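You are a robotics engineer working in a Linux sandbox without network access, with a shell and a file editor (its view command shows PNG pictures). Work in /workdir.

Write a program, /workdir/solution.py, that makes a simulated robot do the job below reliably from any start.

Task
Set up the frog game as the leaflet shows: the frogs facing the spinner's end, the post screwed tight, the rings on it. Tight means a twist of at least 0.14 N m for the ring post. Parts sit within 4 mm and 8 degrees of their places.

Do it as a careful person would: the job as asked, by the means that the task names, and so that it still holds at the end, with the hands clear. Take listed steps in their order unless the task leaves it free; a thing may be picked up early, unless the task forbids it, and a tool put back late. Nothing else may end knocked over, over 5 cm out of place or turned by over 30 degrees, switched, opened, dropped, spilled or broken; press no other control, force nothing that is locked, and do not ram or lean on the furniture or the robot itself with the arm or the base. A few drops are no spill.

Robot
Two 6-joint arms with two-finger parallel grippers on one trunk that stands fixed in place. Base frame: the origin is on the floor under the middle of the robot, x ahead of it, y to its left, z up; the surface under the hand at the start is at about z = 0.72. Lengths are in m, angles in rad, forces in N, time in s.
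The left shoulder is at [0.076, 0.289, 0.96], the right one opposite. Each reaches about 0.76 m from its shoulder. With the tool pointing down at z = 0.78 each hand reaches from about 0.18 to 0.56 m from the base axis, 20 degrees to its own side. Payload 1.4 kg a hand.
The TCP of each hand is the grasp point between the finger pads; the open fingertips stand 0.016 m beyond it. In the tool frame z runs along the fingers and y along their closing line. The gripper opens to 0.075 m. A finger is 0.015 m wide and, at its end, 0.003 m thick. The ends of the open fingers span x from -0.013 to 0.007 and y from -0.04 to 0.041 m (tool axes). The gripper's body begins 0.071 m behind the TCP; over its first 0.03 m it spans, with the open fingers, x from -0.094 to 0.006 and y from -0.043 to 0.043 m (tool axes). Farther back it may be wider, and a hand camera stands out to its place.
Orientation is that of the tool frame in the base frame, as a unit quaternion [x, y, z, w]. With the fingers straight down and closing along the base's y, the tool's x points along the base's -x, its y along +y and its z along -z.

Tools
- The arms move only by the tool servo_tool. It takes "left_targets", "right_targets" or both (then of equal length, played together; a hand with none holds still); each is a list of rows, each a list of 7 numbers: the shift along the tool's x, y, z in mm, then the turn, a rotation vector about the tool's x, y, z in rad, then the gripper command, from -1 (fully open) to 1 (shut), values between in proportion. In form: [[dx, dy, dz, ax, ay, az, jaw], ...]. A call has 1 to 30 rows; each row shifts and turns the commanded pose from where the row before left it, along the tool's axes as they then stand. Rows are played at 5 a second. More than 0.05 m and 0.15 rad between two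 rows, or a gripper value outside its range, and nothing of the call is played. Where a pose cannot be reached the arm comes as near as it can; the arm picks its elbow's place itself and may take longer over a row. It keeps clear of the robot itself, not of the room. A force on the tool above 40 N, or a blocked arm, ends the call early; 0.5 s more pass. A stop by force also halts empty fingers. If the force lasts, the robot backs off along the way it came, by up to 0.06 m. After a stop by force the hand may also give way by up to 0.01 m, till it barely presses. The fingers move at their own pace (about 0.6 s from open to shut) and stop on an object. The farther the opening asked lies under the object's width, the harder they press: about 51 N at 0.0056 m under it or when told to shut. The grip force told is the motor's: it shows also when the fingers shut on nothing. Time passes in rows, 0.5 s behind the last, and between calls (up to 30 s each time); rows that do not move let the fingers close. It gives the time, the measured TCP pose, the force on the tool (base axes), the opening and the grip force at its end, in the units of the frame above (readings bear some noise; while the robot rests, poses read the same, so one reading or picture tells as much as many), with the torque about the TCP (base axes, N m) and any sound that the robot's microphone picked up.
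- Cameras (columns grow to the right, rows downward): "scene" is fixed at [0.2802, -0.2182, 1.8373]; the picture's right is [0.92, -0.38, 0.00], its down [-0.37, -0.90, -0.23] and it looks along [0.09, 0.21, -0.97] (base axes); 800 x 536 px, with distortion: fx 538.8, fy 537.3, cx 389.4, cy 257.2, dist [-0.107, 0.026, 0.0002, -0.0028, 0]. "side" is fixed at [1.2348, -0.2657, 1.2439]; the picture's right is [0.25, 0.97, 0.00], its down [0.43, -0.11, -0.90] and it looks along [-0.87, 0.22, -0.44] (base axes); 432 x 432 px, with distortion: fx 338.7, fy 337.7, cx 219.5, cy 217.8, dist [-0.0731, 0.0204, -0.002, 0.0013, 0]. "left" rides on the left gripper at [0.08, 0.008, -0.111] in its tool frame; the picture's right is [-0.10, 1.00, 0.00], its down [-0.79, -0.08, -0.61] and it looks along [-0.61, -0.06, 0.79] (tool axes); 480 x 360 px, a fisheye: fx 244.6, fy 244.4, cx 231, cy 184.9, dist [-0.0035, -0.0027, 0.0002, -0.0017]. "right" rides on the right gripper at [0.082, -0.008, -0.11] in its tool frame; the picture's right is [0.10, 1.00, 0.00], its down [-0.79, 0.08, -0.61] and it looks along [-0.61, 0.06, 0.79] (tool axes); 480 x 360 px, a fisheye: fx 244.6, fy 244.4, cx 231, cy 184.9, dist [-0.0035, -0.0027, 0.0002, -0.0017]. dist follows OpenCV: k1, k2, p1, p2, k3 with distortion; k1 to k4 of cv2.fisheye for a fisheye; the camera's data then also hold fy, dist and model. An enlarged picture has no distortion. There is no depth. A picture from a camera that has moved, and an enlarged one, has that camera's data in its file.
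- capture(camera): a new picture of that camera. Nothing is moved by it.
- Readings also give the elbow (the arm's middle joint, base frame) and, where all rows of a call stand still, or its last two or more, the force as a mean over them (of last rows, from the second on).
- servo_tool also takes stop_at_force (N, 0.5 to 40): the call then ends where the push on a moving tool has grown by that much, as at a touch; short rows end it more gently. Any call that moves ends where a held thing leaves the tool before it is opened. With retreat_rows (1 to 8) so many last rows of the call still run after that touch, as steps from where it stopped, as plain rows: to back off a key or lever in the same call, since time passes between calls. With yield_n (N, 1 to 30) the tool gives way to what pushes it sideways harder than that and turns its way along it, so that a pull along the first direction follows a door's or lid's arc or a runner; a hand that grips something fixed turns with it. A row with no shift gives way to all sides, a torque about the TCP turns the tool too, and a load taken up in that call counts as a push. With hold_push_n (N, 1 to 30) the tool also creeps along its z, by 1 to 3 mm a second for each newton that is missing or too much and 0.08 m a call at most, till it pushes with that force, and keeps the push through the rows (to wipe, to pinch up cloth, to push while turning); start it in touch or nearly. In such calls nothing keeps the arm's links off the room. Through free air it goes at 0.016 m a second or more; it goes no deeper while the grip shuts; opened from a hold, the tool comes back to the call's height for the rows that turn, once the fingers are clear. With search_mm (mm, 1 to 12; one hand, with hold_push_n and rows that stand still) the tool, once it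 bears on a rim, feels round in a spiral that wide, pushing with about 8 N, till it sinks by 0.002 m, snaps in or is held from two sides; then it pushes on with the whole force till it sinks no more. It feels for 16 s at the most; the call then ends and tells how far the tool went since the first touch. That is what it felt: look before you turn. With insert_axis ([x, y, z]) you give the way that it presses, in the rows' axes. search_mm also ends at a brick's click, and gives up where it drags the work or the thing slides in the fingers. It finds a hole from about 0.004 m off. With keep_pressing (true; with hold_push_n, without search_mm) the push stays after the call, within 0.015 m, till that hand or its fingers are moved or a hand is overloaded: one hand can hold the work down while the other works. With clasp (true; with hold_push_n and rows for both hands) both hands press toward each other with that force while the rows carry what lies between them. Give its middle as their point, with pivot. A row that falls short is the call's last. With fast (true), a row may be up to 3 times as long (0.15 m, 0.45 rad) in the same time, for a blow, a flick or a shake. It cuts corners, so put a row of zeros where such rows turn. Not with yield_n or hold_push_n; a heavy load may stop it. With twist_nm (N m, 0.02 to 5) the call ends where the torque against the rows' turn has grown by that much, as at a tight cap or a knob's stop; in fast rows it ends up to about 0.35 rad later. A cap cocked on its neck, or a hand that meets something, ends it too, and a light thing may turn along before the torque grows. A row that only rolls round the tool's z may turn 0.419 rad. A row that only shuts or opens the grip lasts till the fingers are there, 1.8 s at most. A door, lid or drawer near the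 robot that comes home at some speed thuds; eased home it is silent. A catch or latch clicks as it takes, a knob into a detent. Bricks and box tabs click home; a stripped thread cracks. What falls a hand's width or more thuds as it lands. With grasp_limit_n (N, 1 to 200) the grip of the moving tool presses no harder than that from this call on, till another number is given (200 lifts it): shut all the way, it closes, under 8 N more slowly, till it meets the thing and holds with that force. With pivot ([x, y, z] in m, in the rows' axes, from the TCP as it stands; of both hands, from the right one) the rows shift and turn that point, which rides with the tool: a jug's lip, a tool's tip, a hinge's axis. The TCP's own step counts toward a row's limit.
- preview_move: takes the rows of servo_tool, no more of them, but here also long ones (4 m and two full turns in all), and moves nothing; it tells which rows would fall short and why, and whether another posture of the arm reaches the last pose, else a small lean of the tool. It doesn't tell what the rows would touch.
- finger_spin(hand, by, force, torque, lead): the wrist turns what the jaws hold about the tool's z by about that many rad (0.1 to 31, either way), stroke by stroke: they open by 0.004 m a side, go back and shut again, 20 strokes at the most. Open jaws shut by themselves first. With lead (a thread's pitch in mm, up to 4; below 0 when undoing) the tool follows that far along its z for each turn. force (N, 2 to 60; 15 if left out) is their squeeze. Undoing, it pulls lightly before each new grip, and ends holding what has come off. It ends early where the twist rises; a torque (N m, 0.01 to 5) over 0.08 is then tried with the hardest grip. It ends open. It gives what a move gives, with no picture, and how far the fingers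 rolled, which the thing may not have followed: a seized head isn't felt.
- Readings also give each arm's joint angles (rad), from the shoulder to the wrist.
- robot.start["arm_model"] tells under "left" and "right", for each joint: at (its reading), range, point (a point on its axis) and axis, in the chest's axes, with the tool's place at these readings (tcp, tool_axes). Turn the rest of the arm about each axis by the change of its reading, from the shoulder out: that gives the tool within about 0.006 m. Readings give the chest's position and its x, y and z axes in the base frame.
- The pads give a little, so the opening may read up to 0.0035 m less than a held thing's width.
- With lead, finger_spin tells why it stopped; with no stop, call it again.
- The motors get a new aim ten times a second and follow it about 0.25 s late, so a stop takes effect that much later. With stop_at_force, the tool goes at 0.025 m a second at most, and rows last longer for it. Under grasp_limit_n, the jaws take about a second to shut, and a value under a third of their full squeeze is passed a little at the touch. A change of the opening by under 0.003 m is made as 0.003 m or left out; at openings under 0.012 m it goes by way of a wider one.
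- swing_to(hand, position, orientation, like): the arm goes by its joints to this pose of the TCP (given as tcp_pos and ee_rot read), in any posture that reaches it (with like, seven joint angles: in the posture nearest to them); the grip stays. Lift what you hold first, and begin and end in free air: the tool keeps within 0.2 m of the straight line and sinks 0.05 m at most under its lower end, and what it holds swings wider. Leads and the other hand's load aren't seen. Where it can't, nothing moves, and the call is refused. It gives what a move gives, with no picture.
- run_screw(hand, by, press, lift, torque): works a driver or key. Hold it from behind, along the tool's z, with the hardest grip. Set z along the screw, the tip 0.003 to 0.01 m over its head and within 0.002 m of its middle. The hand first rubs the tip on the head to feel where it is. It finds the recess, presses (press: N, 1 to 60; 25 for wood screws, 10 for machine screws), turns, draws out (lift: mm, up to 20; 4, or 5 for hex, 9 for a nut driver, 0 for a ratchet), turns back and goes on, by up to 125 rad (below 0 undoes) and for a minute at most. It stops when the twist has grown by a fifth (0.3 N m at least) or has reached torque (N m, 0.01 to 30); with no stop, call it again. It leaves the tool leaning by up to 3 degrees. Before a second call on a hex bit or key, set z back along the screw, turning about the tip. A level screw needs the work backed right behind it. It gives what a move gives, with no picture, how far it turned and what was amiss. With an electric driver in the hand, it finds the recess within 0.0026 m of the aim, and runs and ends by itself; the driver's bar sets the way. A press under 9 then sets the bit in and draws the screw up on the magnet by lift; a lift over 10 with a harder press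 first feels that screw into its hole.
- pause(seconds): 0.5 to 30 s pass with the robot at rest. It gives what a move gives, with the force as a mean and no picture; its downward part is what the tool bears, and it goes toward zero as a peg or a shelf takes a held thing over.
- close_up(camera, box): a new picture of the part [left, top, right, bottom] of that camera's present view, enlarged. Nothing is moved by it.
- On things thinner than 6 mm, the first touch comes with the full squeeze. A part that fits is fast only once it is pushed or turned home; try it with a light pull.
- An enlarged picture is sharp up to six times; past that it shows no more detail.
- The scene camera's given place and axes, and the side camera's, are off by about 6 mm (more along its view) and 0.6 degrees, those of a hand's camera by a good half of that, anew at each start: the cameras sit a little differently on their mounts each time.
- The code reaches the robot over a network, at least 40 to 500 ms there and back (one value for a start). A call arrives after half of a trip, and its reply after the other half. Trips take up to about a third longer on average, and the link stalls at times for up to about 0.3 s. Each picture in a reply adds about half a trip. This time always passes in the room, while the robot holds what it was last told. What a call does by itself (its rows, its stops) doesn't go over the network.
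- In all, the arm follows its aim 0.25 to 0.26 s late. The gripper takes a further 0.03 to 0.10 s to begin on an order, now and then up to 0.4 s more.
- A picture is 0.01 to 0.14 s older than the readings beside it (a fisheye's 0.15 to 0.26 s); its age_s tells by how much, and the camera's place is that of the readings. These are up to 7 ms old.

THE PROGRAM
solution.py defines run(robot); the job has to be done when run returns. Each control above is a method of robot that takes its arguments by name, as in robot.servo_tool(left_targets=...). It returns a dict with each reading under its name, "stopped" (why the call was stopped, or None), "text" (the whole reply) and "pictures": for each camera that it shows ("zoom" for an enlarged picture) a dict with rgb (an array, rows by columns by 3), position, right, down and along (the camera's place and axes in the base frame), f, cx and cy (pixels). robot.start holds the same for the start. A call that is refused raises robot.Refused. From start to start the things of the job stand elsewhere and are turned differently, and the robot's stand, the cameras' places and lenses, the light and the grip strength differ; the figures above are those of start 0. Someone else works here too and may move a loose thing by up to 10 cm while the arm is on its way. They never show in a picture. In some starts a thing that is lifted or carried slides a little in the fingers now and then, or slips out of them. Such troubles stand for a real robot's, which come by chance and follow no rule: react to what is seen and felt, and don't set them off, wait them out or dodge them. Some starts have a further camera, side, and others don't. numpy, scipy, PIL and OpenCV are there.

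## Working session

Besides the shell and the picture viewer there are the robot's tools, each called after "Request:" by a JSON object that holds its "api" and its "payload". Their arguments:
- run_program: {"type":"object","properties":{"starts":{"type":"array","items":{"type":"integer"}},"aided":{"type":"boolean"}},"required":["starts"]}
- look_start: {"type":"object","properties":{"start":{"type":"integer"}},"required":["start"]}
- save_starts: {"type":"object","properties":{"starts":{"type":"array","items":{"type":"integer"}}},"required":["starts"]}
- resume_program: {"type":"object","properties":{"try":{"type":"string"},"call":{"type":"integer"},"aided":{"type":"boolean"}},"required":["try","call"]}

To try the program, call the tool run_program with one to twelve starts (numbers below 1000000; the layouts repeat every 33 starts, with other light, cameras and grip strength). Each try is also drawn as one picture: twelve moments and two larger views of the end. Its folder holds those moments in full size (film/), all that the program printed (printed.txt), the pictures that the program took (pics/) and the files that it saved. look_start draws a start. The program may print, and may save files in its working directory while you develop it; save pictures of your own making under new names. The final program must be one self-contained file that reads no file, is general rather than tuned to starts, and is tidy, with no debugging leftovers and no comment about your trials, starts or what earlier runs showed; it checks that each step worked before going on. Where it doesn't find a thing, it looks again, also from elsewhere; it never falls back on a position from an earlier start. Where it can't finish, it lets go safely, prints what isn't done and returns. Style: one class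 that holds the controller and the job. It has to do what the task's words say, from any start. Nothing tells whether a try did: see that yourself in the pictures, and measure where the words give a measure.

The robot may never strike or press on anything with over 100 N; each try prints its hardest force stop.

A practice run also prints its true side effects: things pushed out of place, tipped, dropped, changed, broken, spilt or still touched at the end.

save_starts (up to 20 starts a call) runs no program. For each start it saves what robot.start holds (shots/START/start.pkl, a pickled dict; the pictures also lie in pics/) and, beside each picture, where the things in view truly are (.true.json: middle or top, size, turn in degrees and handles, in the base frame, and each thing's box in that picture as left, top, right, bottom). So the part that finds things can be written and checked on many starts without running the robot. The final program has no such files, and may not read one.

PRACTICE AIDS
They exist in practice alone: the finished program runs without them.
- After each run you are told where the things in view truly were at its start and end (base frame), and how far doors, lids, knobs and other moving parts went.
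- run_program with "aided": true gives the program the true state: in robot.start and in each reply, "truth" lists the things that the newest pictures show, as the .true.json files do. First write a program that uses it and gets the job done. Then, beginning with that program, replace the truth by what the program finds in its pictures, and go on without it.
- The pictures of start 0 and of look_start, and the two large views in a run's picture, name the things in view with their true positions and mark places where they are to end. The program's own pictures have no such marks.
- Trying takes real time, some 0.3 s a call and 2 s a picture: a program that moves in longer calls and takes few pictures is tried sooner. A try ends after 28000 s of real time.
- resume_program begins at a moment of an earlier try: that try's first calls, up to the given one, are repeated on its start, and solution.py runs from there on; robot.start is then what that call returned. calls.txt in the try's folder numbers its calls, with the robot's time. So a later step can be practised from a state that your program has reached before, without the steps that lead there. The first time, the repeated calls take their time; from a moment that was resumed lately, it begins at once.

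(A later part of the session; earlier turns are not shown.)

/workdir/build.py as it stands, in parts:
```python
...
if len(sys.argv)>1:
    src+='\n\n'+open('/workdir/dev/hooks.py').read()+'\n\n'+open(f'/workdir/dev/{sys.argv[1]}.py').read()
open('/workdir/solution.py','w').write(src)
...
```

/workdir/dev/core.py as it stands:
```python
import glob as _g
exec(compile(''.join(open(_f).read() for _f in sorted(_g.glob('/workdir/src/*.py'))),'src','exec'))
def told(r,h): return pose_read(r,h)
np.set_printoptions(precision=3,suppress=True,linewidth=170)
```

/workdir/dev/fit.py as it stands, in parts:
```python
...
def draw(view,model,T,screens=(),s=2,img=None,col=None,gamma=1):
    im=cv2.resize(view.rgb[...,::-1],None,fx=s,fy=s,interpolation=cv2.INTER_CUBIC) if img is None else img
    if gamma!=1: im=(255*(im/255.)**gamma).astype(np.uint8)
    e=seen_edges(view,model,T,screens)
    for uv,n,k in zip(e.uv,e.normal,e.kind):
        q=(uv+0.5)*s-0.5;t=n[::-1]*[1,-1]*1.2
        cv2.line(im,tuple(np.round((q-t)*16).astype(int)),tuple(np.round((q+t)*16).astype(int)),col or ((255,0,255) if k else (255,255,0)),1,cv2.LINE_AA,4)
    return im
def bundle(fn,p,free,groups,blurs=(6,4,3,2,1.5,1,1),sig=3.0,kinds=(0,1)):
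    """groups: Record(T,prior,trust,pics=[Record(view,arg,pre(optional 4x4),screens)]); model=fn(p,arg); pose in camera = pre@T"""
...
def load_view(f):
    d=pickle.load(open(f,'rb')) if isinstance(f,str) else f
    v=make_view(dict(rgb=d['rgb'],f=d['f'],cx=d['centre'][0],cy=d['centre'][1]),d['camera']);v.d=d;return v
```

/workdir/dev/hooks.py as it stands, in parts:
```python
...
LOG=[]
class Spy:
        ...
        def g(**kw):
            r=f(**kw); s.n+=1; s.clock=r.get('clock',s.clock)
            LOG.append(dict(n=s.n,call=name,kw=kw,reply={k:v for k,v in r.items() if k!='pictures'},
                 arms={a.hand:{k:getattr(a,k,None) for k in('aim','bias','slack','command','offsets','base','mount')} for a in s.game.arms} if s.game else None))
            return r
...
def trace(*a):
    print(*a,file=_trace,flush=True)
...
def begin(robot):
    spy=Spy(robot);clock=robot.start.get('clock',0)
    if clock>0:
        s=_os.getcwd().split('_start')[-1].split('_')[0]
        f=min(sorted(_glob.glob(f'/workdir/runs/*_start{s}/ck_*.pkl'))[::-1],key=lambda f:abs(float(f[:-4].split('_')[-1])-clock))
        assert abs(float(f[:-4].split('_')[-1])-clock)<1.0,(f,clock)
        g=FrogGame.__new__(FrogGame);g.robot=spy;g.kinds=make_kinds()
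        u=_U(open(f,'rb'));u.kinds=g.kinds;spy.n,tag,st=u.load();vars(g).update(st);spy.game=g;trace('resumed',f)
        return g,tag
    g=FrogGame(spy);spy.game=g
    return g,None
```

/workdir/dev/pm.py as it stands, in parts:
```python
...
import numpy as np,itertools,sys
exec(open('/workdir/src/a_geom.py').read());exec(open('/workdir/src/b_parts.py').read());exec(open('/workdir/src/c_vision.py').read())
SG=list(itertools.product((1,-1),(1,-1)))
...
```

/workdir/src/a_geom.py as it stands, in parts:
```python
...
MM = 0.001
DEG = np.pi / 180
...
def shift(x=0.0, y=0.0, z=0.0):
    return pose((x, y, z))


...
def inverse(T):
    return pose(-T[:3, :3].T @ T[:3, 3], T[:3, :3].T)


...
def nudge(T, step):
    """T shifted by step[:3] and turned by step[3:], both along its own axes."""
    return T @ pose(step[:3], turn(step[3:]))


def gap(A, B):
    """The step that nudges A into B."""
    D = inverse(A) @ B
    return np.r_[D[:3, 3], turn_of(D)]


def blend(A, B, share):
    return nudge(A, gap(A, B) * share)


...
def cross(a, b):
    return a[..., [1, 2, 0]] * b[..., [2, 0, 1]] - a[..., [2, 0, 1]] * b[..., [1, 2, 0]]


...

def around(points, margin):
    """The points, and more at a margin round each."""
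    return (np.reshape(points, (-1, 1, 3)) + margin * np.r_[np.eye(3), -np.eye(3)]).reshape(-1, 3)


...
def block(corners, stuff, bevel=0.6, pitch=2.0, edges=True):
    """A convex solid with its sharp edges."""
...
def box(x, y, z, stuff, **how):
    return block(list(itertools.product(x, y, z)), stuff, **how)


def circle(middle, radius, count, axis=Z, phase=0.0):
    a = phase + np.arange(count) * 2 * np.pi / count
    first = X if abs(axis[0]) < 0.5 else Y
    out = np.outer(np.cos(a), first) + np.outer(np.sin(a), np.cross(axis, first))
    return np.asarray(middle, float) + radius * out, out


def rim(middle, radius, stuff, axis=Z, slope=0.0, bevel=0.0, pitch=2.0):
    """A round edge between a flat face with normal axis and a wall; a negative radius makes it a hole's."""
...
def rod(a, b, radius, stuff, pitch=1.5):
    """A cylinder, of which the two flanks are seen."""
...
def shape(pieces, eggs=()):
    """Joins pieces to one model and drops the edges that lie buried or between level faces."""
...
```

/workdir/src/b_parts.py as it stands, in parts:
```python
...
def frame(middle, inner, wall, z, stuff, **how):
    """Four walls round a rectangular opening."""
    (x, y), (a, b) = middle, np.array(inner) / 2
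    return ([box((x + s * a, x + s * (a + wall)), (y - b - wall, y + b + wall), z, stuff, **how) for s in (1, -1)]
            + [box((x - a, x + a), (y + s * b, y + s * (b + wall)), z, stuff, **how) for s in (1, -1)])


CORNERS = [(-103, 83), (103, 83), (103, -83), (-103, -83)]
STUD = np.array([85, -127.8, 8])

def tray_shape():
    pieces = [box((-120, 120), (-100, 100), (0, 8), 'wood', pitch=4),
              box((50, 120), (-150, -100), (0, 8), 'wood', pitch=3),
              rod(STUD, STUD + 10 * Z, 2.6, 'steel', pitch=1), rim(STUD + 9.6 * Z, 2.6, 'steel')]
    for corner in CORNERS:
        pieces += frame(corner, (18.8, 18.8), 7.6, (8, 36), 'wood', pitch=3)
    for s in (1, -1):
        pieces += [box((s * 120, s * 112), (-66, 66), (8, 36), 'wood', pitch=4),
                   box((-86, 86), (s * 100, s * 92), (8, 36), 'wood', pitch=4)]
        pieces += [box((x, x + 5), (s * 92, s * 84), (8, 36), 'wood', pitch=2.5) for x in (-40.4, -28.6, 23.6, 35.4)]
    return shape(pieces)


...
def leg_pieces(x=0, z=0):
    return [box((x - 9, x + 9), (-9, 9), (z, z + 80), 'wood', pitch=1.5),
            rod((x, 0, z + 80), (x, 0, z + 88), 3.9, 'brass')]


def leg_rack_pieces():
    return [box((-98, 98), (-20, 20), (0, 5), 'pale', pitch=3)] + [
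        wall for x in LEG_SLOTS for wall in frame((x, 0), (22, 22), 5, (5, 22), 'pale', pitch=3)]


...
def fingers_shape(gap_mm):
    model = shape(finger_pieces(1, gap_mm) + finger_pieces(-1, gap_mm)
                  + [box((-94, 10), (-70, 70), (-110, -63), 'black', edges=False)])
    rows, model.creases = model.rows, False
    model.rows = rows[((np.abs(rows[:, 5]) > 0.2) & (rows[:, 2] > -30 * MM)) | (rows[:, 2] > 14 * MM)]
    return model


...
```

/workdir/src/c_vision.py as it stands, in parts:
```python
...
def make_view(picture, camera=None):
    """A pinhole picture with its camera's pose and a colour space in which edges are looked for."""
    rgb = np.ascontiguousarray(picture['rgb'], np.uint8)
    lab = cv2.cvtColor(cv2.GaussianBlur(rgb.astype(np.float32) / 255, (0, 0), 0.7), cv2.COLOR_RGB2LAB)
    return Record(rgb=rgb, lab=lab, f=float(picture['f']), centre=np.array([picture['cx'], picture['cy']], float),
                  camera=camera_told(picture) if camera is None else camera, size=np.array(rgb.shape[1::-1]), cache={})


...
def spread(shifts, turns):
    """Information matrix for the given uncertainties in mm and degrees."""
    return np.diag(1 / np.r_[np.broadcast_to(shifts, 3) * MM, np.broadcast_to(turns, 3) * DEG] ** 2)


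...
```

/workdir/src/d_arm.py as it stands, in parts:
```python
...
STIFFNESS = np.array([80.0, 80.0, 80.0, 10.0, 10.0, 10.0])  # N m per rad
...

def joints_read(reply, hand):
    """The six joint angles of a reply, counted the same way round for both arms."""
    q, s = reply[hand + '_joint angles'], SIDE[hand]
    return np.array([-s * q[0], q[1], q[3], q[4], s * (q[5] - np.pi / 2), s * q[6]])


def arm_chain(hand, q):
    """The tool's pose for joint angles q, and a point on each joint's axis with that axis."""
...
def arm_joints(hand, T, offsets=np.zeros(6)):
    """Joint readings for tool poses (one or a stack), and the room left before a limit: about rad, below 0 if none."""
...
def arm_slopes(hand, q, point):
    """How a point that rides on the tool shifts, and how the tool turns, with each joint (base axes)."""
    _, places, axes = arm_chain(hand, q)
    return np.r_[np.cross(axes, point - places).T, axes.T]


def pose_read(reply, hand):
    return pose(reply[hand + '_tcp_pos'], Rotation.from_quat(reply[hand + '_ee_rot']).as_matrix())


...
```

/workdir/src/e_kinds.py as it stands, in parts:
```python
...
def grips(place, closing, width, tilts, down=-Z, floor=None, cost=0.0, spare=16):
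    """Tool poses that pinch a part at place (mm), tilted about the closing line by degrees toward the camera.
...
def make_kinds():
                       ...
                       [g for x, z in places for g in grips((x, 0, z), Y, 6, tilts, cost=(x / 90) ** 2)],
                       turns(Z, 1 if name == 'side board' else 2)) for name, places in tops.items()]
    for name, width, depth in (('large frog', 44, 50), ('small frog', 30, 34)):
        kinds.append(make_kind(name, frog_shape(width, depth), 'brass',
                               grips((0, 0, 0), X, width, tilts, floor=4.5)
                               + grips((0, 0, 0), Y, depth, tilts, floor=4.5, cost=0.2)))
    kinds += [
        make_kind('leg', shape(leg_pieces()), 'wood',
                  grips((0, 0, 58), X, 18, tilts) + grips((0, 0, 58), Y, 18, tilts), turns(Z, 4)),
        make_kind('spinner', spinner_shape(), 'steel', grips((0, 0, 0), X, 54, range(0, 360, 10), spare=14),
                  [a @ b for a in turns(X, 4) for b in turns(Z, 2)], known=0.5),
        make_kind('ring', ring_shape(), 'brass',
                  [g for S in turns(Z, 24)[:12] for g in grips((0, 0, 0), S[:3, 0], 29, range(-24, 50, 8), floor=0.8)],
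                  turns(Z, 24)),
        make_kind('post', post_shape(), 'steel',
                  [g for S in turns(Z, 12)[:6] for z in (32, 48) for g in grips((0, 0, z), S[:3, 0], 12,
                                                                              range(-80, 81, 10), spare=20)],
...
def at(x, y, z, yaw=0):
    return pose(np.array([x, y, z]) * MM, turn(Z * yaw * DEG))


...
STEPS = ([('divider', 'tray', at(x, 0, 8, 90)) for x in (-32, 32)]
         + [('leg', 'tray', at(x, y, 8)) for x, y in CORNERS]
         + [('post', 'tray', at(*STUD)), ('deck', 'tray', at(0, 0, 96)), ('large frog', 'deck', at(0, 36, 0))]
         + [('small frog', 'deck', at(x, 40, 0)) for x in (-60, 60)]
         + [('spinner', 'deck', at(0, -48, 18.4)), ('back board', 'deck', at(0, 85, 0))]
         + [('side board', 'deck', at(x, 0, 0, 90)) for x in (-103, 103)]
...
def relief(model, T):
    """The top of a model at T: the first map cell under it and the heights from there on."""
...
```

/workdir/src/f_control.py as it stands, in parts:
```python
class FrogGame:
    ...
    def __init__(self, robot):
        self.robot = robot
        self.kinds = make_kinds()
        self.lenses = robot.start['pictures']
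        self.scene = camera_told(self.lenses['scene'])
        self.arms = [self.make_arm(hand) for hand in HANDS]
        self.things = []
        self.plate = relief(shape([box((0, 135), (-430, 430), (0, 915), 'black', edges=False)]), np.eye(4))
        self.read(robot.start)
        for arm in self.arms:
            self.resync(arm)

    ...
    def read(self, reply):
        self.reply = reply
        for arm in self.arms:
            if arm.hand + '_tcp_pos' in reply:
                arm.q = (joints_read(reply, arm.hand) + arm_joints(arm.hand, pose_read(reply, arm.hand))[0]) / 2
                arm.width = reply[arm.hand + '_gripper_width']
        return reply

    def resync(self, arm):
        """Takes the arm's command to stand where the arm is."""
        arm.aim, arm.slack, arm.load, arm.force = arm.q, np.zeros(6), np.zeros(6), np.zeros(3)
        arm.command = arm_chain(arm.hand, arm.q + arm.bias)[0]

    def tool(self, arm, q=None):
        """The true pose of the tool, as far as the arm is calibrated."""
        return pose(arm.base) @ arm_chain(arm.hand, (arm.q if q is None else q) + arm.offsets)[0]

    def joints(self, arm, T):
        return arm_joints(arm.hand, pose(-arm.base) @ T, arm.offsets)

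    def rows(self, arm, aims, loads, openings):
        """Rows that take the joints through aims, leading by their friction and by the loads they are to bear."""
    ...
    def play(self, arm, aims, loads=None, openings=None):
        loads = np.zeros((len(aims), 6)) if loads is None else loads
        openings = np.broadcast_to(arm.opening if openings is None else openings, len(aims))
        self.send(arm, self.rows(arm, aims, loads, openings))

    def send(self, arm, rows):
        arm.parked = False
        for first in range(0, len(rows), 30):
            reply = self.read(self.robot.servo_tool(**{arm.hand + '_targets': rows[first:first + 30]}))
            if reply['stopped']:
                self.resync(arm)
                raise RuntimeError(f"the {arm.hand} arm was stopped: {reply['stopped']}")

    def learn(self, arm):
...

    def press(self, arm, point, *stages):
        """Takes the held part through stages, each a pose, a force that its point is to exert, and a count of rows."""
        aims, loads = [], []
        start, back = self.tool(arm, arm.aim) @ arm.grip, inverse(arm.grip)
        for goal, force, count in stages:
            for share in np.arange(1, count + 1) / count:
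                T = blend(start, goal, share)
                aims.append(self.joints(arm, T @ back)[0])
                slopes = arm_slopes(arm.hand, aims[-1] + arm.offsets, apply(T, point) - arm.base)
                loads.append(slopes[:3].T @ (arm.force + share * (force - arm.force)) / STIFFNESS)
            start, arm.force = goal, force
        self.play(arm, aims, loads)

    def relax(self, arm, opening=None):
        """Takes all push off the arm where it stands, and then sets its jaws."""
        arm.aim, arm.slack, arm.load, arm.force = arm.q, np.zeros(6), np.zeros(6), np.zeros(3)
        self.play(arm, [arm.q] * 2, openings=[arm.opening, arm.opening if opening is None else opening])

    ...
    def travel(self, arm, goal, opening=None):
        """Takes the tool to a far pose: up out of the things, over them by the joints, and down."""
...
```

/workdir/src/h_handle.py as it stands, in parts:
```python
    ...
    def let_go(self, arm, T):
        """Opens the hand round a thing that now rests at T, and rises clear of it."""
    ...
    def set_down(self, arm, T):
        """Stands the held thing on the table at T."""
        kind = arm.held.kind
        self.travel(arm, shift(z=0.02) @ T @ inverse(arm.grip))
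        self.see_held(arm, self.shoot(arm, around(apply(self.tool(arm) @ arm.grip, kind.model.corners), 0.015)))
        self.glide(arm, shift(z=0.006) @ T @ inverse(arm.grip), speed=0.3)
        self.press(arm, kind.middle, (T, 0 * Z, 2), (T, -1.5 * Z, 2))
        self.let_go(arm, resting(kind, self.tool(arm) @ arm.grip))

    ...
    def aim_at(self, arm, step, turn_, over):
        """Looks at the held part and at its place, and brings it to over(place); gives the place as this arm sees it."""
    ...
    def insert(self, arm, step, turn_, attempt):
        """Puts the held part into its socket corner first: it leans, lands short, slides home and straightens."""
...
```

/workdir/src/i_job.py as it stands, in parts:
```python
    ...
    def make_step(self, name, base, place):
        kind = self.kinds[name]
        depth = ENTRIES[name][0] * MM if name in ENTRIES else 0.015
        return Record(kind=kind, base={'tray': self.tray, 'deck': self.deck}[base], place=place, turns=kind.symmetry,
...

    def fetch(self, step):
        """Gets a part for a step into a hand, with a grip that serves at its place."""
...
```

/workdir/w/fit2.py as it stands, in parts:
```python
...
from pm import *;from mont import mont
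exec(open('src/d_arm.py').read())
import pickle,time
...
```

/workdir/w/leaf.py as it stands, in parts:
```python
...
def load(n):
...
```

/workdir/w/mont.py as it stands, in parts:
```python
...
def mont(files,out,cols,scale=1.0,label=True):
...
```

View /workdir/w/o.png

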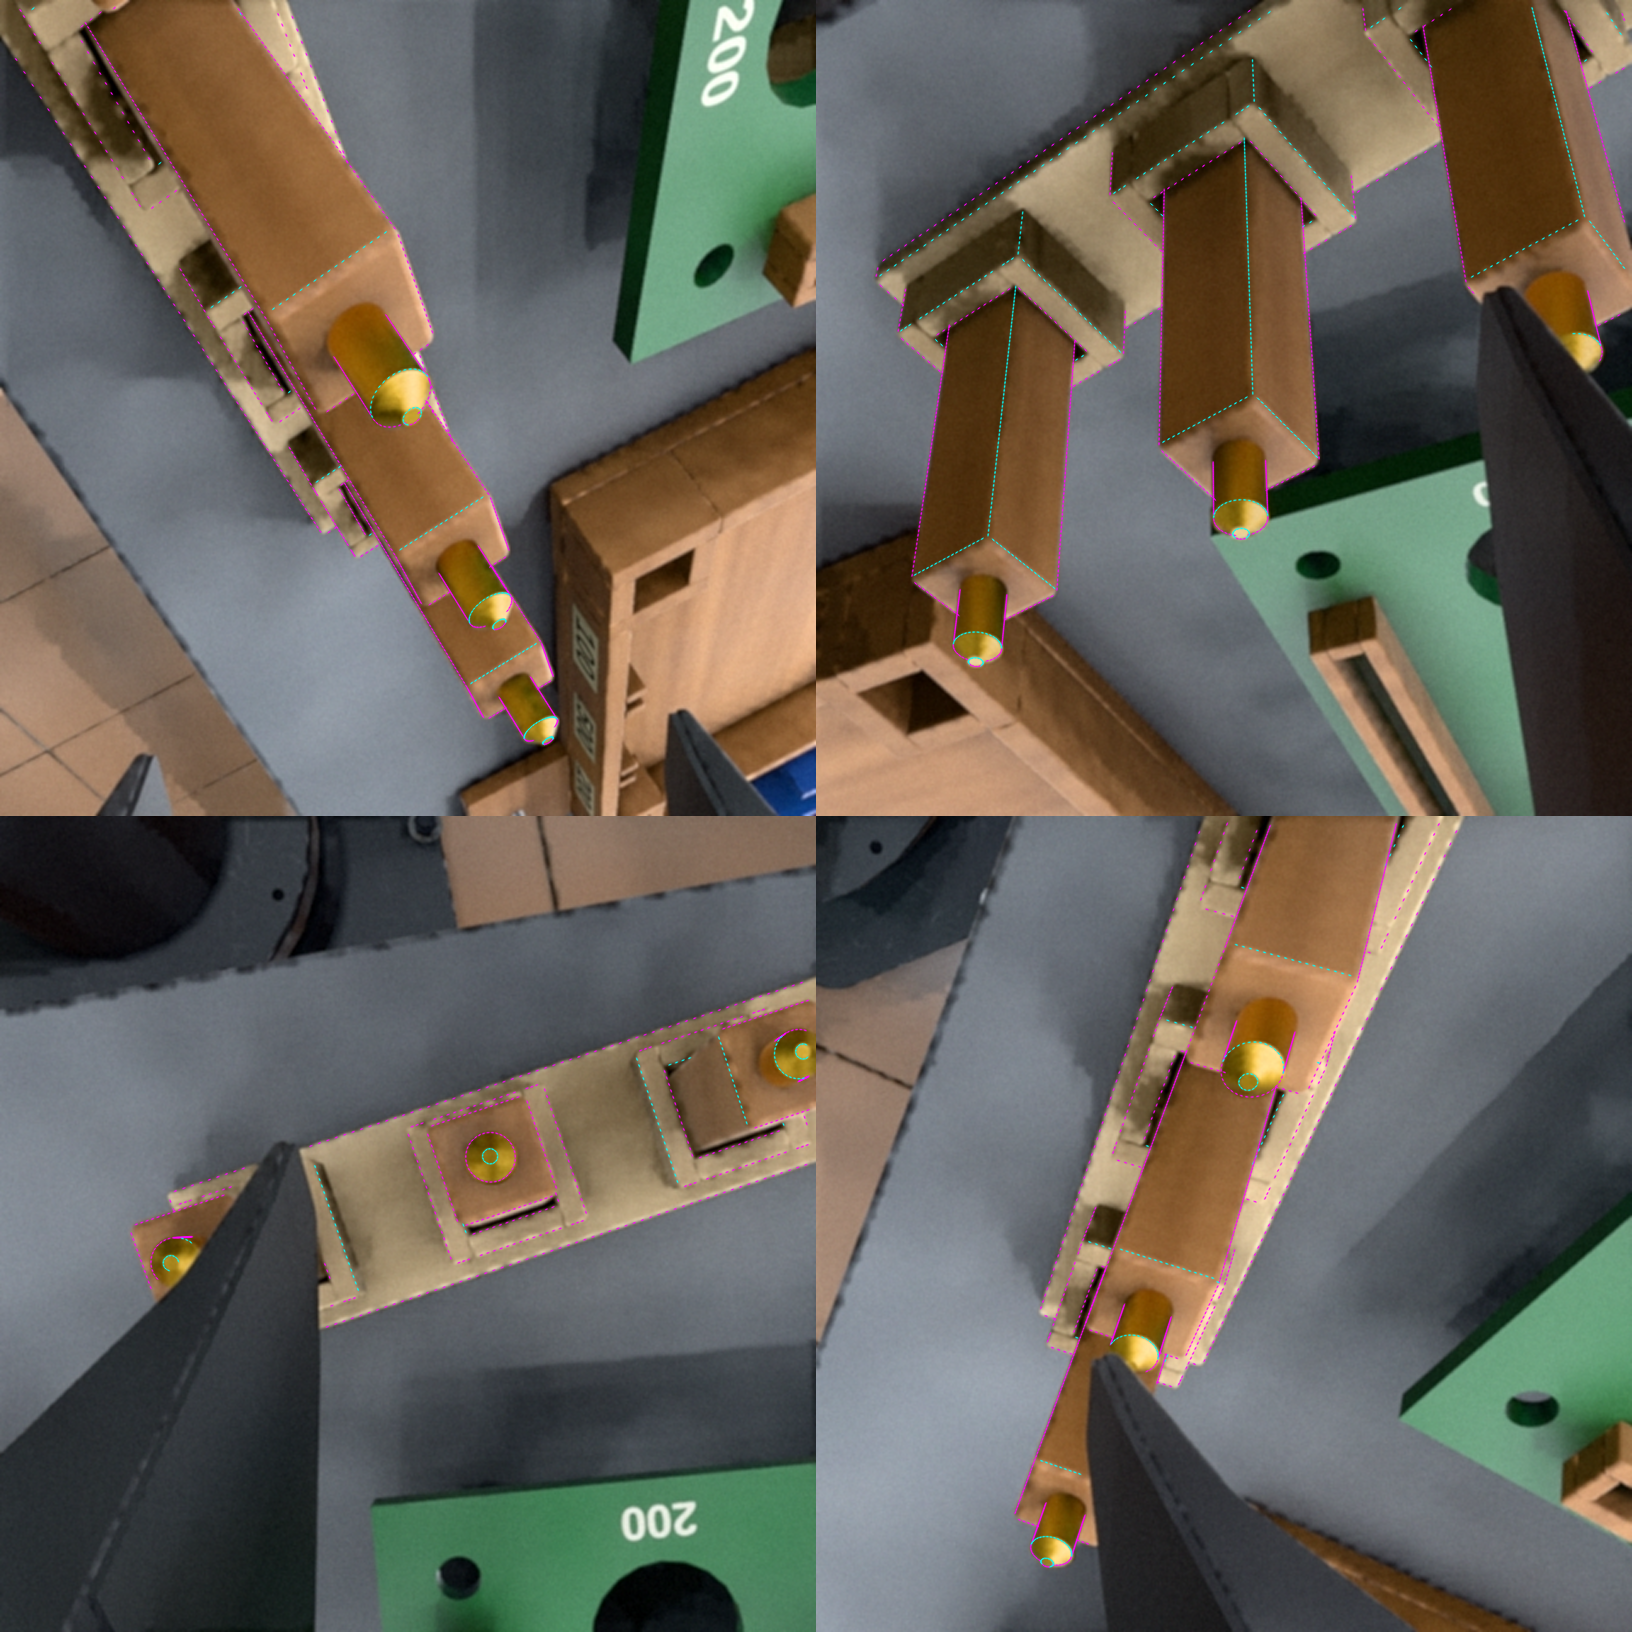

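```bash
cd /workdir && cat > w/tray2.py <<'EOF'
import sys;sys.path.insert(0,'dev')
from fit import *
SG=list(itertools.product((1,-1),(1,-1)))
def tray(p,a=None):
    p=Record(**p);o=[]
    so=p.hole/2+p.sw
    for a,b in SG:o+=frame((a*p.sx,b*p.sy),(p.hole,p.hole),p.sw,(p.floor,p.SH),'wood',pitch=1.5)
    for s in(1,-1):
        o.append(box((s*120,s*(120-p.wall)),(-p.sy+so,p.sy-so),(p.floor,p.H),'wood',pitch=2))
        o.append(box((-p.sx+so,p.sx-so),(s*100,s*(100-p.wall)),(p.floor,p.H),'wood',pitch=2))
    for a,b in SG:
        for s in(1,-1):o.append(box((a*p.lane+s*p.slot/2,a*p.lane+s*(p.slot/2+p.rib)),(b*(100-p.wall),b*(100-p.wall-p.ribd)),(p.floor,p.RH),'wood',pitch=1.2))
    o.append(box((-120,120),(-100,100),(0,p.floor),'wood',pitch=2))
    o.append(box((p.tab0,120),(p.taby,-100),(0,p.tabh),'wood',pitch=1.5))
    o.append(rod((p.px,p.py,p.tabh),(p.px,p.py,p.ph),p.pr,'steel',pitch=0.4));o.append(rim((p.px,p.py,p.top),p.tip,'steel',slope=1,pitch=0.5))
    return shape(o)
p=dict(H=36,wall=8,sx=103,sy=83,hole=18.8,sw=7.6,SH=36,lane=32,slot=6.8,rib=5,ribd=8,RH=36,floor=8,tab0=50,taby=-150,tabh=8,px=85,py=-127.8,pr=2.6,ph=18,top=19,tip=1.8)
groups=[]
for f,h in [(f'runs/016_start0/v{n:04d}.pkl','right') for n in (35,37,39,41)]+[(f'runs/016_start0/v{n:04d}.pkl','left') for n in (54,60)]+[(f'runs/013_start0/v{n:04d}.pkl','left') for n in (14,17,19,21)]+[(f'runs/013_start0/v{n:04d}.pkl','right') for n in (29,31,33)]:
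    v=load_view(f);m=tray(p);tool,w=v.d['arms'][h]
    sc=[(fingers_shape(round(w*1000)),tool)]
    C=inverse(v.camera);v2=make_view(dict(rgb=v.rgb,f=v.f,cx=v.centre[0],cy=v.centre[1]),np.eye(4));T=v.d['T']
    groups.append(Record(T=C@T,prior=C@T,trust=spread(20,3),pics=[Record(view=v2,arg=None,screens=[(sc[0][0],C@sc[0][1])])]))
p=bundle(tray,p,list(p),groups,blurs=(4,3,2,2,1.5,1.2,1.2))
mont([draw(g.pics[0].view,tray(p),g.T,g.pics[0].screens,s=1.7,gamma=0.75) for g in groups[:4]],'w/o.png',2)
EOF
python3 w/tray2.py
```

```text
[0.89, 0.88, 0.89, 0.75, 0.88, 0.96, 0.89, 0.87, 0.95, 0.94, 0.92, 0.95, 0.97]
H=36.27(0.05), wall=7.88(0.02), sx=103.13(0.03), sy=83.05(0.02), hole=18.77(0.04), sw=7.58(0.02), SH=36.34(0.05), lane=31.96(0.03), slot=6.82(0.06), rib=5.04(0.05), ribd=7.80(0.03), RH=36.33(0.06), floor=8.00(3.00), tab0=50.03(0.05), taby=-150.04(0.04), tabh=8.07(0.04), px=85.08(0.04), py=-128.17(0.04), pr=2.89(0.03), ph=18.00(3.00), top=18.89(0.06), tip=2.07(0.04)
```

View /workdir/w/o.png

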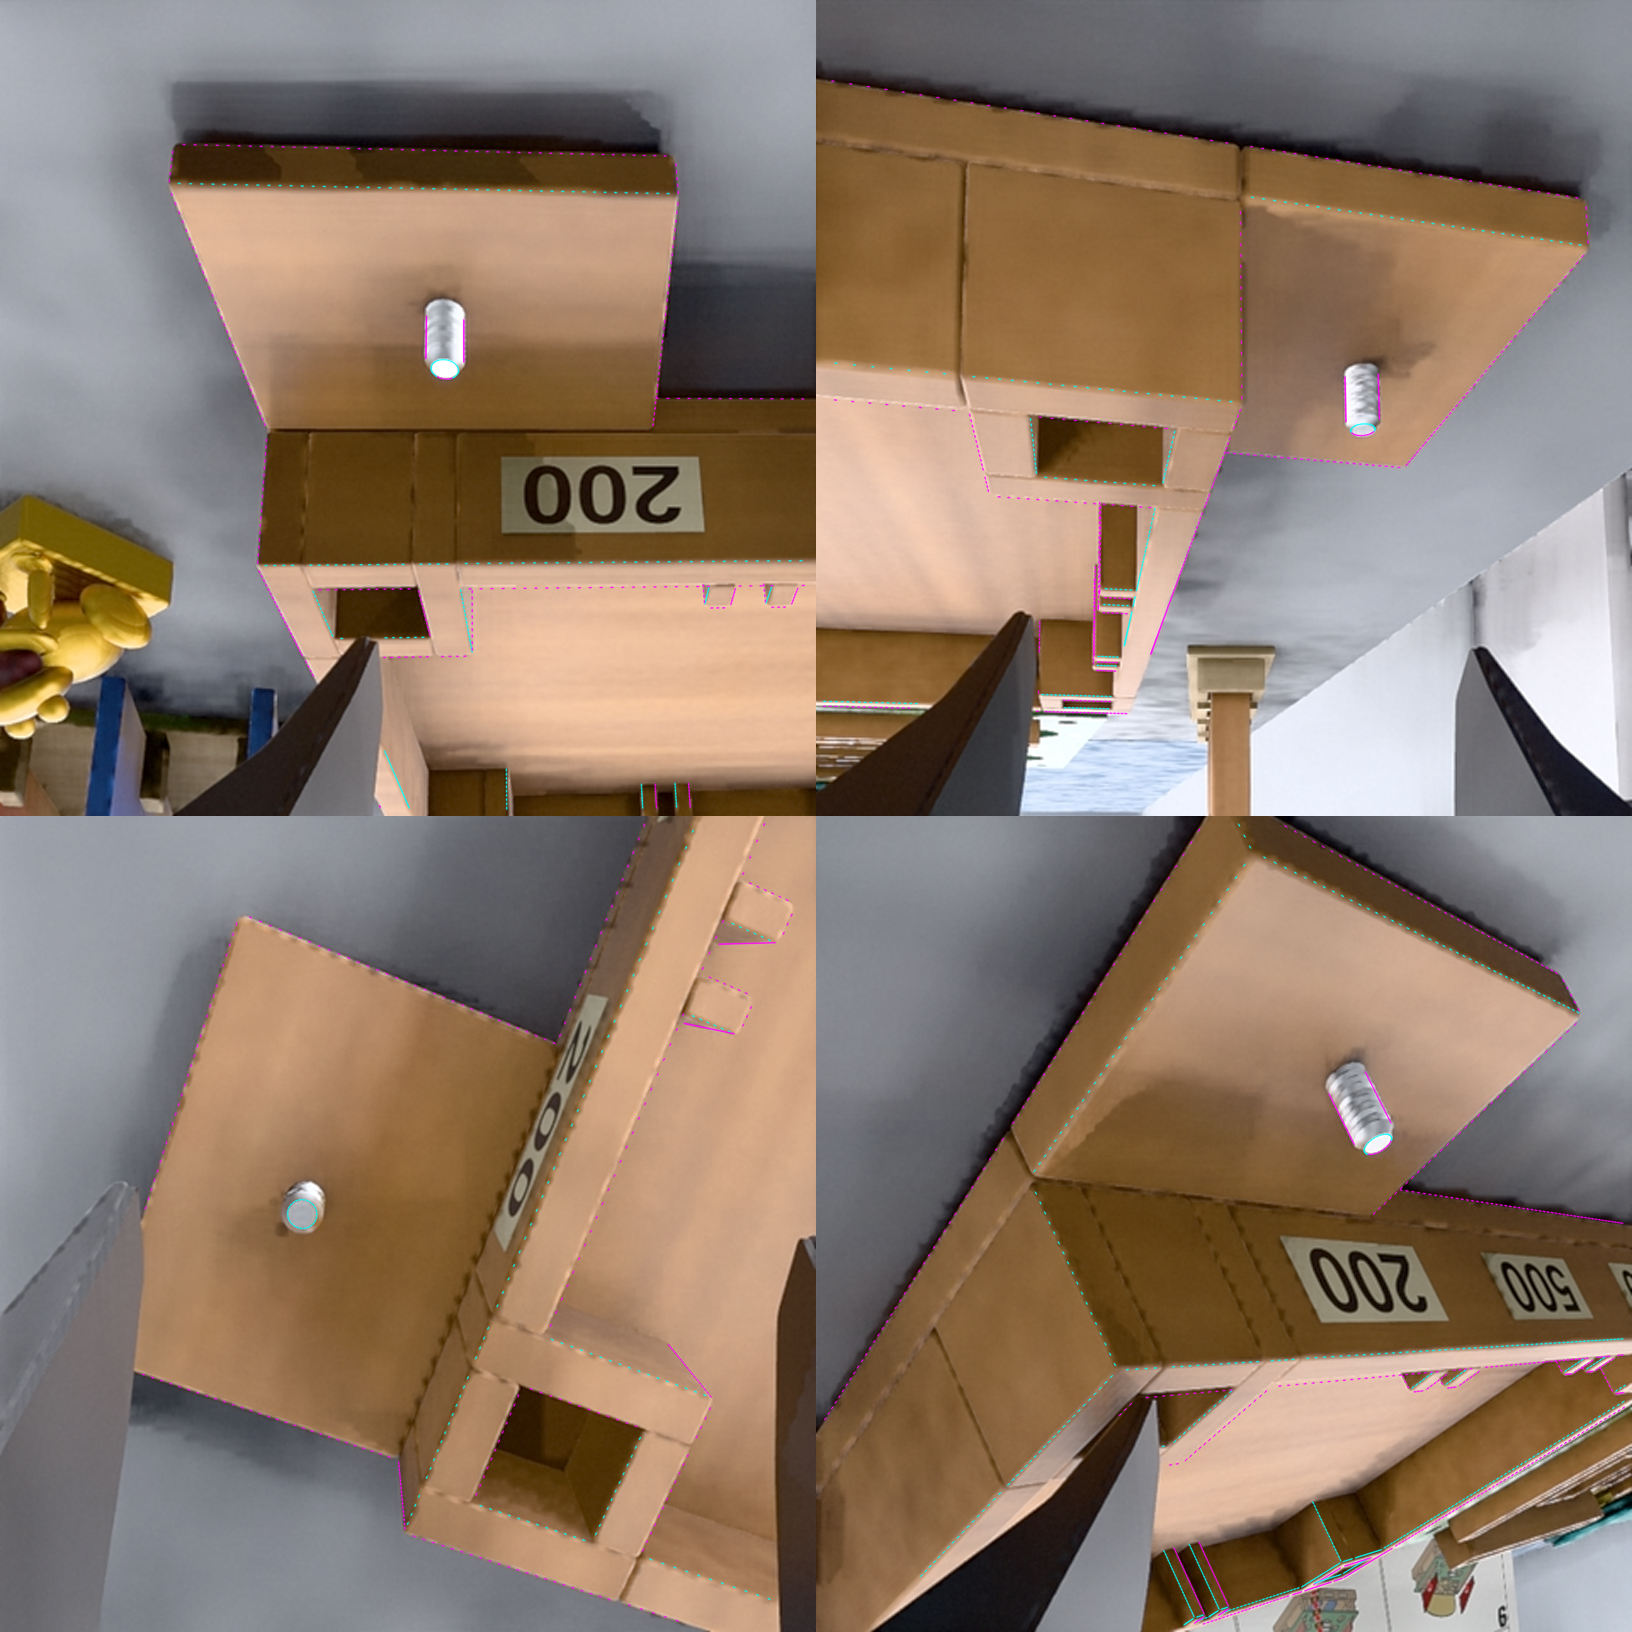

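```bash
cd /workdir && python3 -c "import mujoco" 2>&1 | tail -1; python3 - <<'EOF'
import sys;sys.path.insert(0,'dev')
from fit import *
log=pickle.load(open('runs/014_start0/log.pkl','rb'))
for e in log:
    if e['call']!='servo_tool' or not 125<=e['n']<=141:continue
    r=e['reply'];h='left';a=e['arms'][h]
    q=(joints_read(r,h)+arm_joints(h,pose_read(r,h))[0])/2;qc=arm_joints(h,a['command'])[0]
    T=arm_chain(h,q+a['offsets'])[0];foot=T[:3,3]+[0,0,-0.062]
    J=arm_slopes(h,q+a['offsets'],foot)
    print(e['n'],'defl',((qc-q-a['bias'])*1000).round(1),'F',r[h+'_contact_force'],r[h+'_moment'])
print('Jz',J[2],'Jx',J[0],'Jy',J[1])
C=(J[:3]/STIFFNESS)@J[:3].T;print(C*1000)
EOF
```

```text
125 defl [ 4.4  1.9 12.4 -9.9 -5.3 -4.8] F [0.1, -0.6, 0.5] [-0.02, 0.02, 0.03]
126 defl [  3.5   1.3  12.6 -11.7  -5.9  -3.9] F [-1.9, 0.1, -0.4] [0.0, 0.0, -0.03]
127 defl [ 3.1  2.5  6.8 -7.2 -4.9 -3.7] F [2.1, -1.4, 0.7] [0.0, 0.03, 0.01]
129 defl [  3.3   4.2  10.3 -11.   -5.4  -4.7] F [0.7, 0.0, 0.1] [-0.02, -0.01, 0.05]
130 defl [  2.9   3.2  10.9 -10.7  -5.3  -4.3] F [-2.0, 1.2, 0.9] [-0.01, 0.01, -0.02]
132 defl [  2.8   4.6  16.1 -17.3  -5.3  -4.3] F [0.2, -0.1, 2.1] [0.03, 0.07, 0.0]
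133 defl [  2.7   8.5  16.7 -18.9  -4.5  -3.2] F [2.2, -1.1, 2.2] [0.05, 0.07, 0.02]
135 defl [  2.8  11.4  22.1 -27.2  -4.5  -3.2] F [1.5, -1.4, 5.7] [0.04, 0.11, 0.03]
136 defl [  3.   15.   26.8 -34.6  -4.9  -3.4] F [3.4, -2.1, 5.9] [0.06, 0.14, 0.0]
137 defl [  3.2  19.1  34.9 -45.9  -5.   -3.5] F [2.0, -2.2, 7.4] [0.08, 0.12, 0.0]
139 defl [  1.1   8.    7.8 -19.9  -1.4  -3.6] F [-2.3, 0.0, 0.0] [0.06, 0.03, -0.01]
140 defl [ 0.4  2.2  3.3 -6.8 -0.8 -3.9] F [3.1, -1.1, -1.2] [0.01, -0.03, 0.0]
141 defl [ 0.1 -1.2  0.7 -1.4 -0.7 -3.6] F [-2.1, 0.1, 0.3] [0.03, -0.04, 0.0]
Jz [-0.    -0.486 -0.268 -0.02   0.002 -0.   ] Jx [ 0.188 -0.187 -0.325 -0.283  0.085  0.001] Jy [ 0.47   0.076  0.132  0.115  0.211 -0.061]
[[10.95  -1.075  2.822]
 [-1.075  9.172 -1.093]
 [ 2.822 -1.093  3.897]]
```

```bash
cd /workdir && python3 - <<'EOF'
import re
def sub(f,a,b,n=1):
    s=open(f).read();assert s.count(a)>=1,(f,a);open(f,'w').write(s.replace(a,b) if n==0 else s.replace(a,b,n))
sub('src/b_parts.py',"STUD = np.array([85, -127.8, 8])","STUD = np.array([85, -128, 8])")
sub('src/b_parts.py',"rod(STUD, STUD + 10 * Z, 2.6, 'steel', pitch=1), rim(STUD + 9.6 * Z, 2.6, 'steel')]","rod(STUD, STUD + 10 * Z, 2.9, 'steel', pitch=1), rim(STUD + 10.9 * Z, 2.1, 'steel', slope=1, pitch=1.3)]")
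sub('src/b_parts.py',"""    return [box((x - 9, x + 9), (-9, 9), (z, z + 80), 'wood', pitch=1.5),
            rod((x, 0, z + 80), (x, 0, z + 88), 3.9, 'brass')]
""","""    foot = np.array([x, 0, z])
    tip = np.r_[circle(foot + 87 * Z, 3.9, 12)[0], circle(foot + 90 * Z, 1.2, 12)[0]]
    return [box((x - 9, x + 9), (-9, 9), (z, z + 75), 'wood', bevel=1.1, pitch=1.5), block(tip, 'brass', edges=False),
            rod(foot + 75 * Z, foot + 87 * Z, 3.9, 'brass', pitch=1), rim(foot + 87 * Z, 3.9, 'brass', pitch=1)]
""")
sub('src/b_parts.py',"frame((x, 0), (22, 22), 5, (5, 22), 'pale', pitch=3)","frame((x, 0), (21, 21), 5, (5, 20), 'pale', pitch=3)")
sub('src/e_kinds.py',"grips((0, 0, 58), X, 18, tilts) + grips((0, 0, 58), Y, 18, tilts)","grips((0, 0, 56), X, 18, tilts) + grips((0, 0, 56), Y, 18, tilts)")
sub('src/e_kinds.py',"at(0, 0, 96)","at(0, 0, 91)")
sub('src/f_control.py',"""relief(shape([box((0, 135), (-430, 430), (0, 915), 'black', edges=False)]), np.eye(4))""","""relief(trunk_shape(), np.eye(4))""")
sub('src/d_arm.py',"def joints_read(","""def trunk_shape():
    \"\"\"The room round the robot's trunk and shoulders that a hand has to keep out of.\"\"\"
    return shape([box((0, 170), (-460, 460), (0, 868), 'black', edges=False)]
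                 + [rod((60, y, 0), (60, y, 1020), 68, 'black') for y in (-300, 300)])


def joints_read(""")
sub('src/f_control.py',"""            if reply['stopped']:
                self.resync(arm)
                raise RuntimeError(f"the {arm.hand} arm was stopped: {reply['stopped']}")
""","""            if reply['stopped'] or 'out of reach' in reply['text']:
                self.resync(arm)
                raise RuntimeError(f"the {arm.hand} arm was stopped: {reply['stopped'] or 'out of reach'}")
""")
s=open('src/f_control.py').read()
a=s.index("    def press(");b=s.index("    def relax(")
s=s[:a]+'''    def press(self, arm, *stages):
        """Takes the held part through stages: a pose, the wrench that it is to exert there, and a count of rows."""
        aims, loads = [], []
        start, back = self.tool(arm, arm.aim) @ arm.grip, inverse(arm.grip)
        for goal, push, count in stages:
            push = np.kron(np.eye(2), goal[:3, :3]) @ push
            for share in np.arange(1, count + 1) / count:
                T = blend(start, goal, share)
                aims.append(self.joints(arm, T @ back)[0])
                slopes = arm_slopes(arm.hand, aims[-1] + arm.offsets, T[:3, 3] - arm.base)
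                loads.append(slopes.T @ (arm.push + share * (push - arm.push)) / STIFFNESS)
            start, arm.push = goal, push
        self.play(arm, aims, loads)

'''+s[b:]
s=s.replace("arm.load, arm.force = arm.q, np.zeros(6), np.zeros(6), np.zeros(3)","arm.load, arm.push = arm.q, np.zeros(6), np.zeros(6), np.zeros(6)")
open('src/f_control.py','w').write(s)
sub('src/a_geom.py',"def around(",'''def wrench(force, point=(0, 0, 0)):
    return np.r_[force, np.cross(point, force)]


def around(''')
sub('src/h_handle.py',"self.press(arm, kind.middle, (T, 0 * Z, 2), (T, -1.5 * Z, 2))","self.press(arm, (T, np.zeros(6), 2), (T, wrench(-1.5 * T[2, :3], kind.middle), 2))")
# checkpoints made with older code
sub('dev/hooks.py',"trace('resumed',f)","trace('resumed',f);g.plate=relief(trunk_shape(),np.eye(4))\n        for a in g.arms:a.push=getattr(a,'push',np.zeros(6))\n        for t in g.things:t.relief=None")
EOF
cat > dev/p7.py <<'EOF'
def run(robot):
    g,tag=begin(robot)
    try:
        step=g.make_step(*STEPS[2])
        plan=g.fetch(step);arm=plan.arm
        goal=step.base.T@step.place@plan.turn
        g.travel(arm,shift(z=0.04)@goal@inverse(arm.grip))
        goal=g.aim_at(arm,step,plan.turn,lambda p:p@shift(z=0.034))
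        def rd():return gap(goal,g.tool(arm)@arm.grip)/([MM]*3+[DEG]*3)
        trace('over',rd())
        axis=[float(v) for v in -g.tool(arm)[2,:3]]
        r=g.read(g.robot.servo_tool(**{arm.hand+'_targets':[[0.]*6+[1.]]*3},hold_push_n=5,search_mm=5,insert_axis=axis))
        trace([l for l in r['text'].split('\n') if 'touch' in l or 'sound' in l],rd())
        g.resync(arm)
        here=g.tool(arm)@arm.grip
        for f in (3,6,10,15,20,6):
            g.press(arm,(here,wrench(-f*Z),2));trace('push',f,rd(),g.reply[arm.hand+'_contact_force'],[l for l in g.reply['text'].split('\n') if 'ound' in l]);here=g.tool(arm)@arm.grip
        rng=np.random.default_rng(0);out=[]
        for k in range(40):
            w=np.r_[rng.uniform(-4,4,2),-rng.uniform(2,14),rng.uniform(-0.1,0.1,2),rng.uniform(-0.4,0.4)]
            g.press(arm,(here,w,2))
            r=g.read(g.robot.pause(seconds=0.6)) if 0 else g.read(g.robot.servo_tool(**{arm.hand+'_targets':[[0.]*6+[1.]]*4}))
            out.append(dict(q=arm.q,qc=arm_joints(arm.hand,arm.command)[0],bias=arm.bias,r={k:v for k,v in r.items() if k!='pictures'}))
        _pickle.dump(out,open('stiff.pkl','wb'))
        g.press(arm,(here,wrench(-3*Z),2));trace('end',rd())
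        g.let_go(arm,goal)
    except RuntimeError as e: print('FAILED',e);trace(_tb.format_exc())
    finally:_pickle.dump(LOG,open('log.pkl','wb'))
EOF
python3 build.py p7
```

```text
1718 lines
```

Request:
{"api": "resume_program", "payload": {"try": "013_start0", "call": 109}}

```text
start 0: the program ran to its end; ended at 344 s after 104 calls; force stops 0; side effects: none; picture: runs/018_start0/film.png
truly, at the start (base frame, m): green game deck middle [0.474, 0.294, 0.76], turned -96.0 degrees; blue lane divider middle [0.555, -0.171, 0.748], turned -13.0 degrees; red side board middle [0.538, -0.245, 0.763], turned -13.0 degrees; blue lane divider middle [0.546, -0.208, 0.748], turned -13.0 degrees; red side board middle [0.529, -0.282, 0.763], turned -13.0 degrees; yellow back board middle [0.521, -0.319, 0.783], turned -13.0 degrees; game leg middle [0.284, 0.327, 0.77], turned -82.0 degrees; game leg middle [0.291, 0.275, 0.77], turned -82.0 degrees; game leg middle [0.298, 0.224, 0.77], turned -82.0 degrees; game leg middle [0.305, 0.172, 0.77], turned -82.0 degrees; large brass frog middle [0.628, -0.41, 0.749], turned 162.0 degrees; small brass frog middle [0.416, -0.392, 0.742], turned 47.0 degrees; small brass frog middle [0.408, -0.178, 0.742], turned -52.0 degrees; paddle spinner middle [0.341, -0.357, 0.73], turned -96.0 degrees; brass throwing ring middle [0.332, -0.254, 0.724], turned -20.0 degrees; brass throwing ring middle [0.554, -0.459, 0.724], turned -103.0 degrees
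truly, at the end (base frame, m): green game deck middle [0.474, 0.294, 0.76], turned -96.0 degrees; blue lane divider middle [0.459, -0.032, 0.766], turned 0.0 degrees; red side board middle [0.538, -0.247, 0.763], turned -13.0 degrees; blue lane divider middle [0.455, 0.031, 0.752], turned 0.0 degrees; red side board middle [0.529, -0.283, 0.763], turned -13.0 degrees; yellow back board middle [0.521, -0.321, 0.783], turned -13.0 degrees; game leg middle [0.284, 0.327, 0.77], turned -82.0 degrees; game leg middle [0.291, 0.275, 0.77], turned -82.0 degrees; game leg middle [0.298, 0.224, 0.77], turned -82.0 degrees; game leg middle [0.538, 0.103, 0.775], turned 0.0 degrees; large brass frog middle [0.628, -0.41, 0.749], turned 162.0 degrees; small brass frog middle [0.416, -0.392, 0.742], turned 47.0 degrees; small brass frog middle [0.408, -0.178, 0.742], turned -52.0 degrees; paddle spinner middle [0.341, -0.357, 0.73], turned -96.0 degrees; brass throwing ring middle [0.332, -0.254, 0.724], turned -20.0 degrees; brass throwing ring middle [0.554, -0.459, 0.724], turned -103.0 degrees
```

```bash
cd /workdir && cat runs/018_start0/trace.txt | cut -c1-220; cat > w/stiff.py <<'EOF'
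import sys;sys.path.insert(0,'dev')
from fit import *
out=pickle.load(open('runs/018_start0/stiff.pkl','rb'));h='left'
D=[];Tau=[];Q=[]
print([k for k in out[0]['r'] if k.startswith('left')])
for o in out:
    r=o['r'];T=arm_chain(h,o['q'])[0];J=arm_slopes(h,o['q'],T[:3,3])
    w=np.r_[r['left_mean force'],r['left_moment']];Tau.append(-J.T@w);D.append(o['qc']-o['q']-o['bias']);Q.append(o['q'])
D=np.array(D);Tau=np.array(Tau);Q=np.array(Q)
for j in range(6):
    k,c=np.polyfit(D[:,j],Tau[:,j],1);print(j+1,'k',round(k,1),'c',round(c,2),'res',np.std(Tau[:,j]-k*D[:,j]-c).round(3),'range',np.ptp(Tau[:,j]).round(2),'qstd',(Q[:,j].std()*1000).round(1))
EOF
python3 w/stiff.py
```

```text
resumed /workdir/runs/013_start0/ck_0109_2_186.40.pkl
[109 186s] plan leg hand=left cost=1.59 rest=False tilt=18.0
[112 199s] locate leg sup=0.97 n=150 sh=0.78 off=[ 0.45 -3.03 -3.91  0.01  0.39 -0.22]
[115 204s] at grip miss=[ 0.56 -0.11 -0.13 -0.02  0.08 -0.2 ]
[116 205s] shut width=17.3 miss=[-0.33  0.68 -0.89 -0.2  -0.17 -0.01]
[119 211s] held leg sup=0.85 n=137 sh=0.72 off=[-2.28 -0.15  2.95  0.07  3.37  0.23]
[119 211s] locate tray sup=0.87 n=132 sh=0.15 off=[-4.83  0.88 -1.82 -0.27  0.23  0.08]
over [-0.66 -0.31 33.09  0.06  0.14 -0.11]
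['the left tool went since the first touch: [-0.0002, -0.0008, -0.02]'] [-1.48 -1.16  9.28  0.16  0.99 -0.14]
push 3 [-1.68 -0.99  8.09 -0.04  0.96 -0.07] [3.0, -1.6, 5.0] []
push 6 [-2.23 -1.36  5.85 -0.37  1.09 -0.  ] [2.5, -1.1, 6.6] []
push 10 [-3.17 -1.51  3.19 -0.59  1.3  -0.02] [-0.8, 0.2, 8.9] []
push 15 [-4.35 -3.1  -1.7  -1.24  1.61 -0.02] [2.7, -1.9, 14.1] []
push 20 [-6.44 -2.15 -4.76 -1.32  2.07  0.  ] [2.1, -1.2, 19.5] []
push 6 [-1.71 -1.48  0.69 -1.4   1.14  0.17] [-4.1, 1.5, 6.9] []
end [ 0.27 -3.65  2.53 -1.64  0.48 -0.06]
['left_tcp_pos', 'left_ee_rot', 'left_contact_force', 'left_mean force', 'left_moment', 'left_gripper_width', 'left_grip_force', 'left_joint angles', 'left_elbow', "left joints allow a turn about the tool's z of"]
1 k 80.8 c 0.07 res 0.142 range 4.83 qstd 3.7
2 k 79.8 c -0.12 res 0.468 range 6.87 qstd 4.0
3 k 73.3 c 0.74 res 0.586 range 5.91 qstd 4.0
4 k 10.2 c -0.08 res 0.333 range 2.9 qstd 6.1
5 k 9.0 c -0.03 res 0.056 range 2.04 qstd 7.4
6 k 7.6 c -0.0 res 0.05 range 0.55 qstd 14.5
```

```bash
cd /workdir && python3 - <<'EOF'
import sys;sys.path.insert(0,'dev')
from fit import *
K=make_kinds()
v=load_view('runs/018_start0/v0119.pkl');tool,w=v.d['arms']['left']
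T=[T for n,T in v.d['things'] if n=='leg' and T[2,3]>0.74][0]
sc=[(fingers_shape(17.5),tool)]
T0=T@inverse(nudge(np.eye(4),np.array([-2.28,-0.15,2.95,0.07*17.45,3.37*17.45,0.23*17.45])*MM))
a=draw(v,K['leg'].model,T,sc,s=3,gamma=0.7);b=draw(v,K['leg'].model,T0,sc,s=3,gamma=0.7)
b=draw(v,sc[0][0],tool,(),s=3,img=b,col=(0,255,0))
cv2.imwrite('w/o.png',np.hstack([a[500:,400:1100],b[500:,400:1100]]))
EOF
```

```text
(no output)
```

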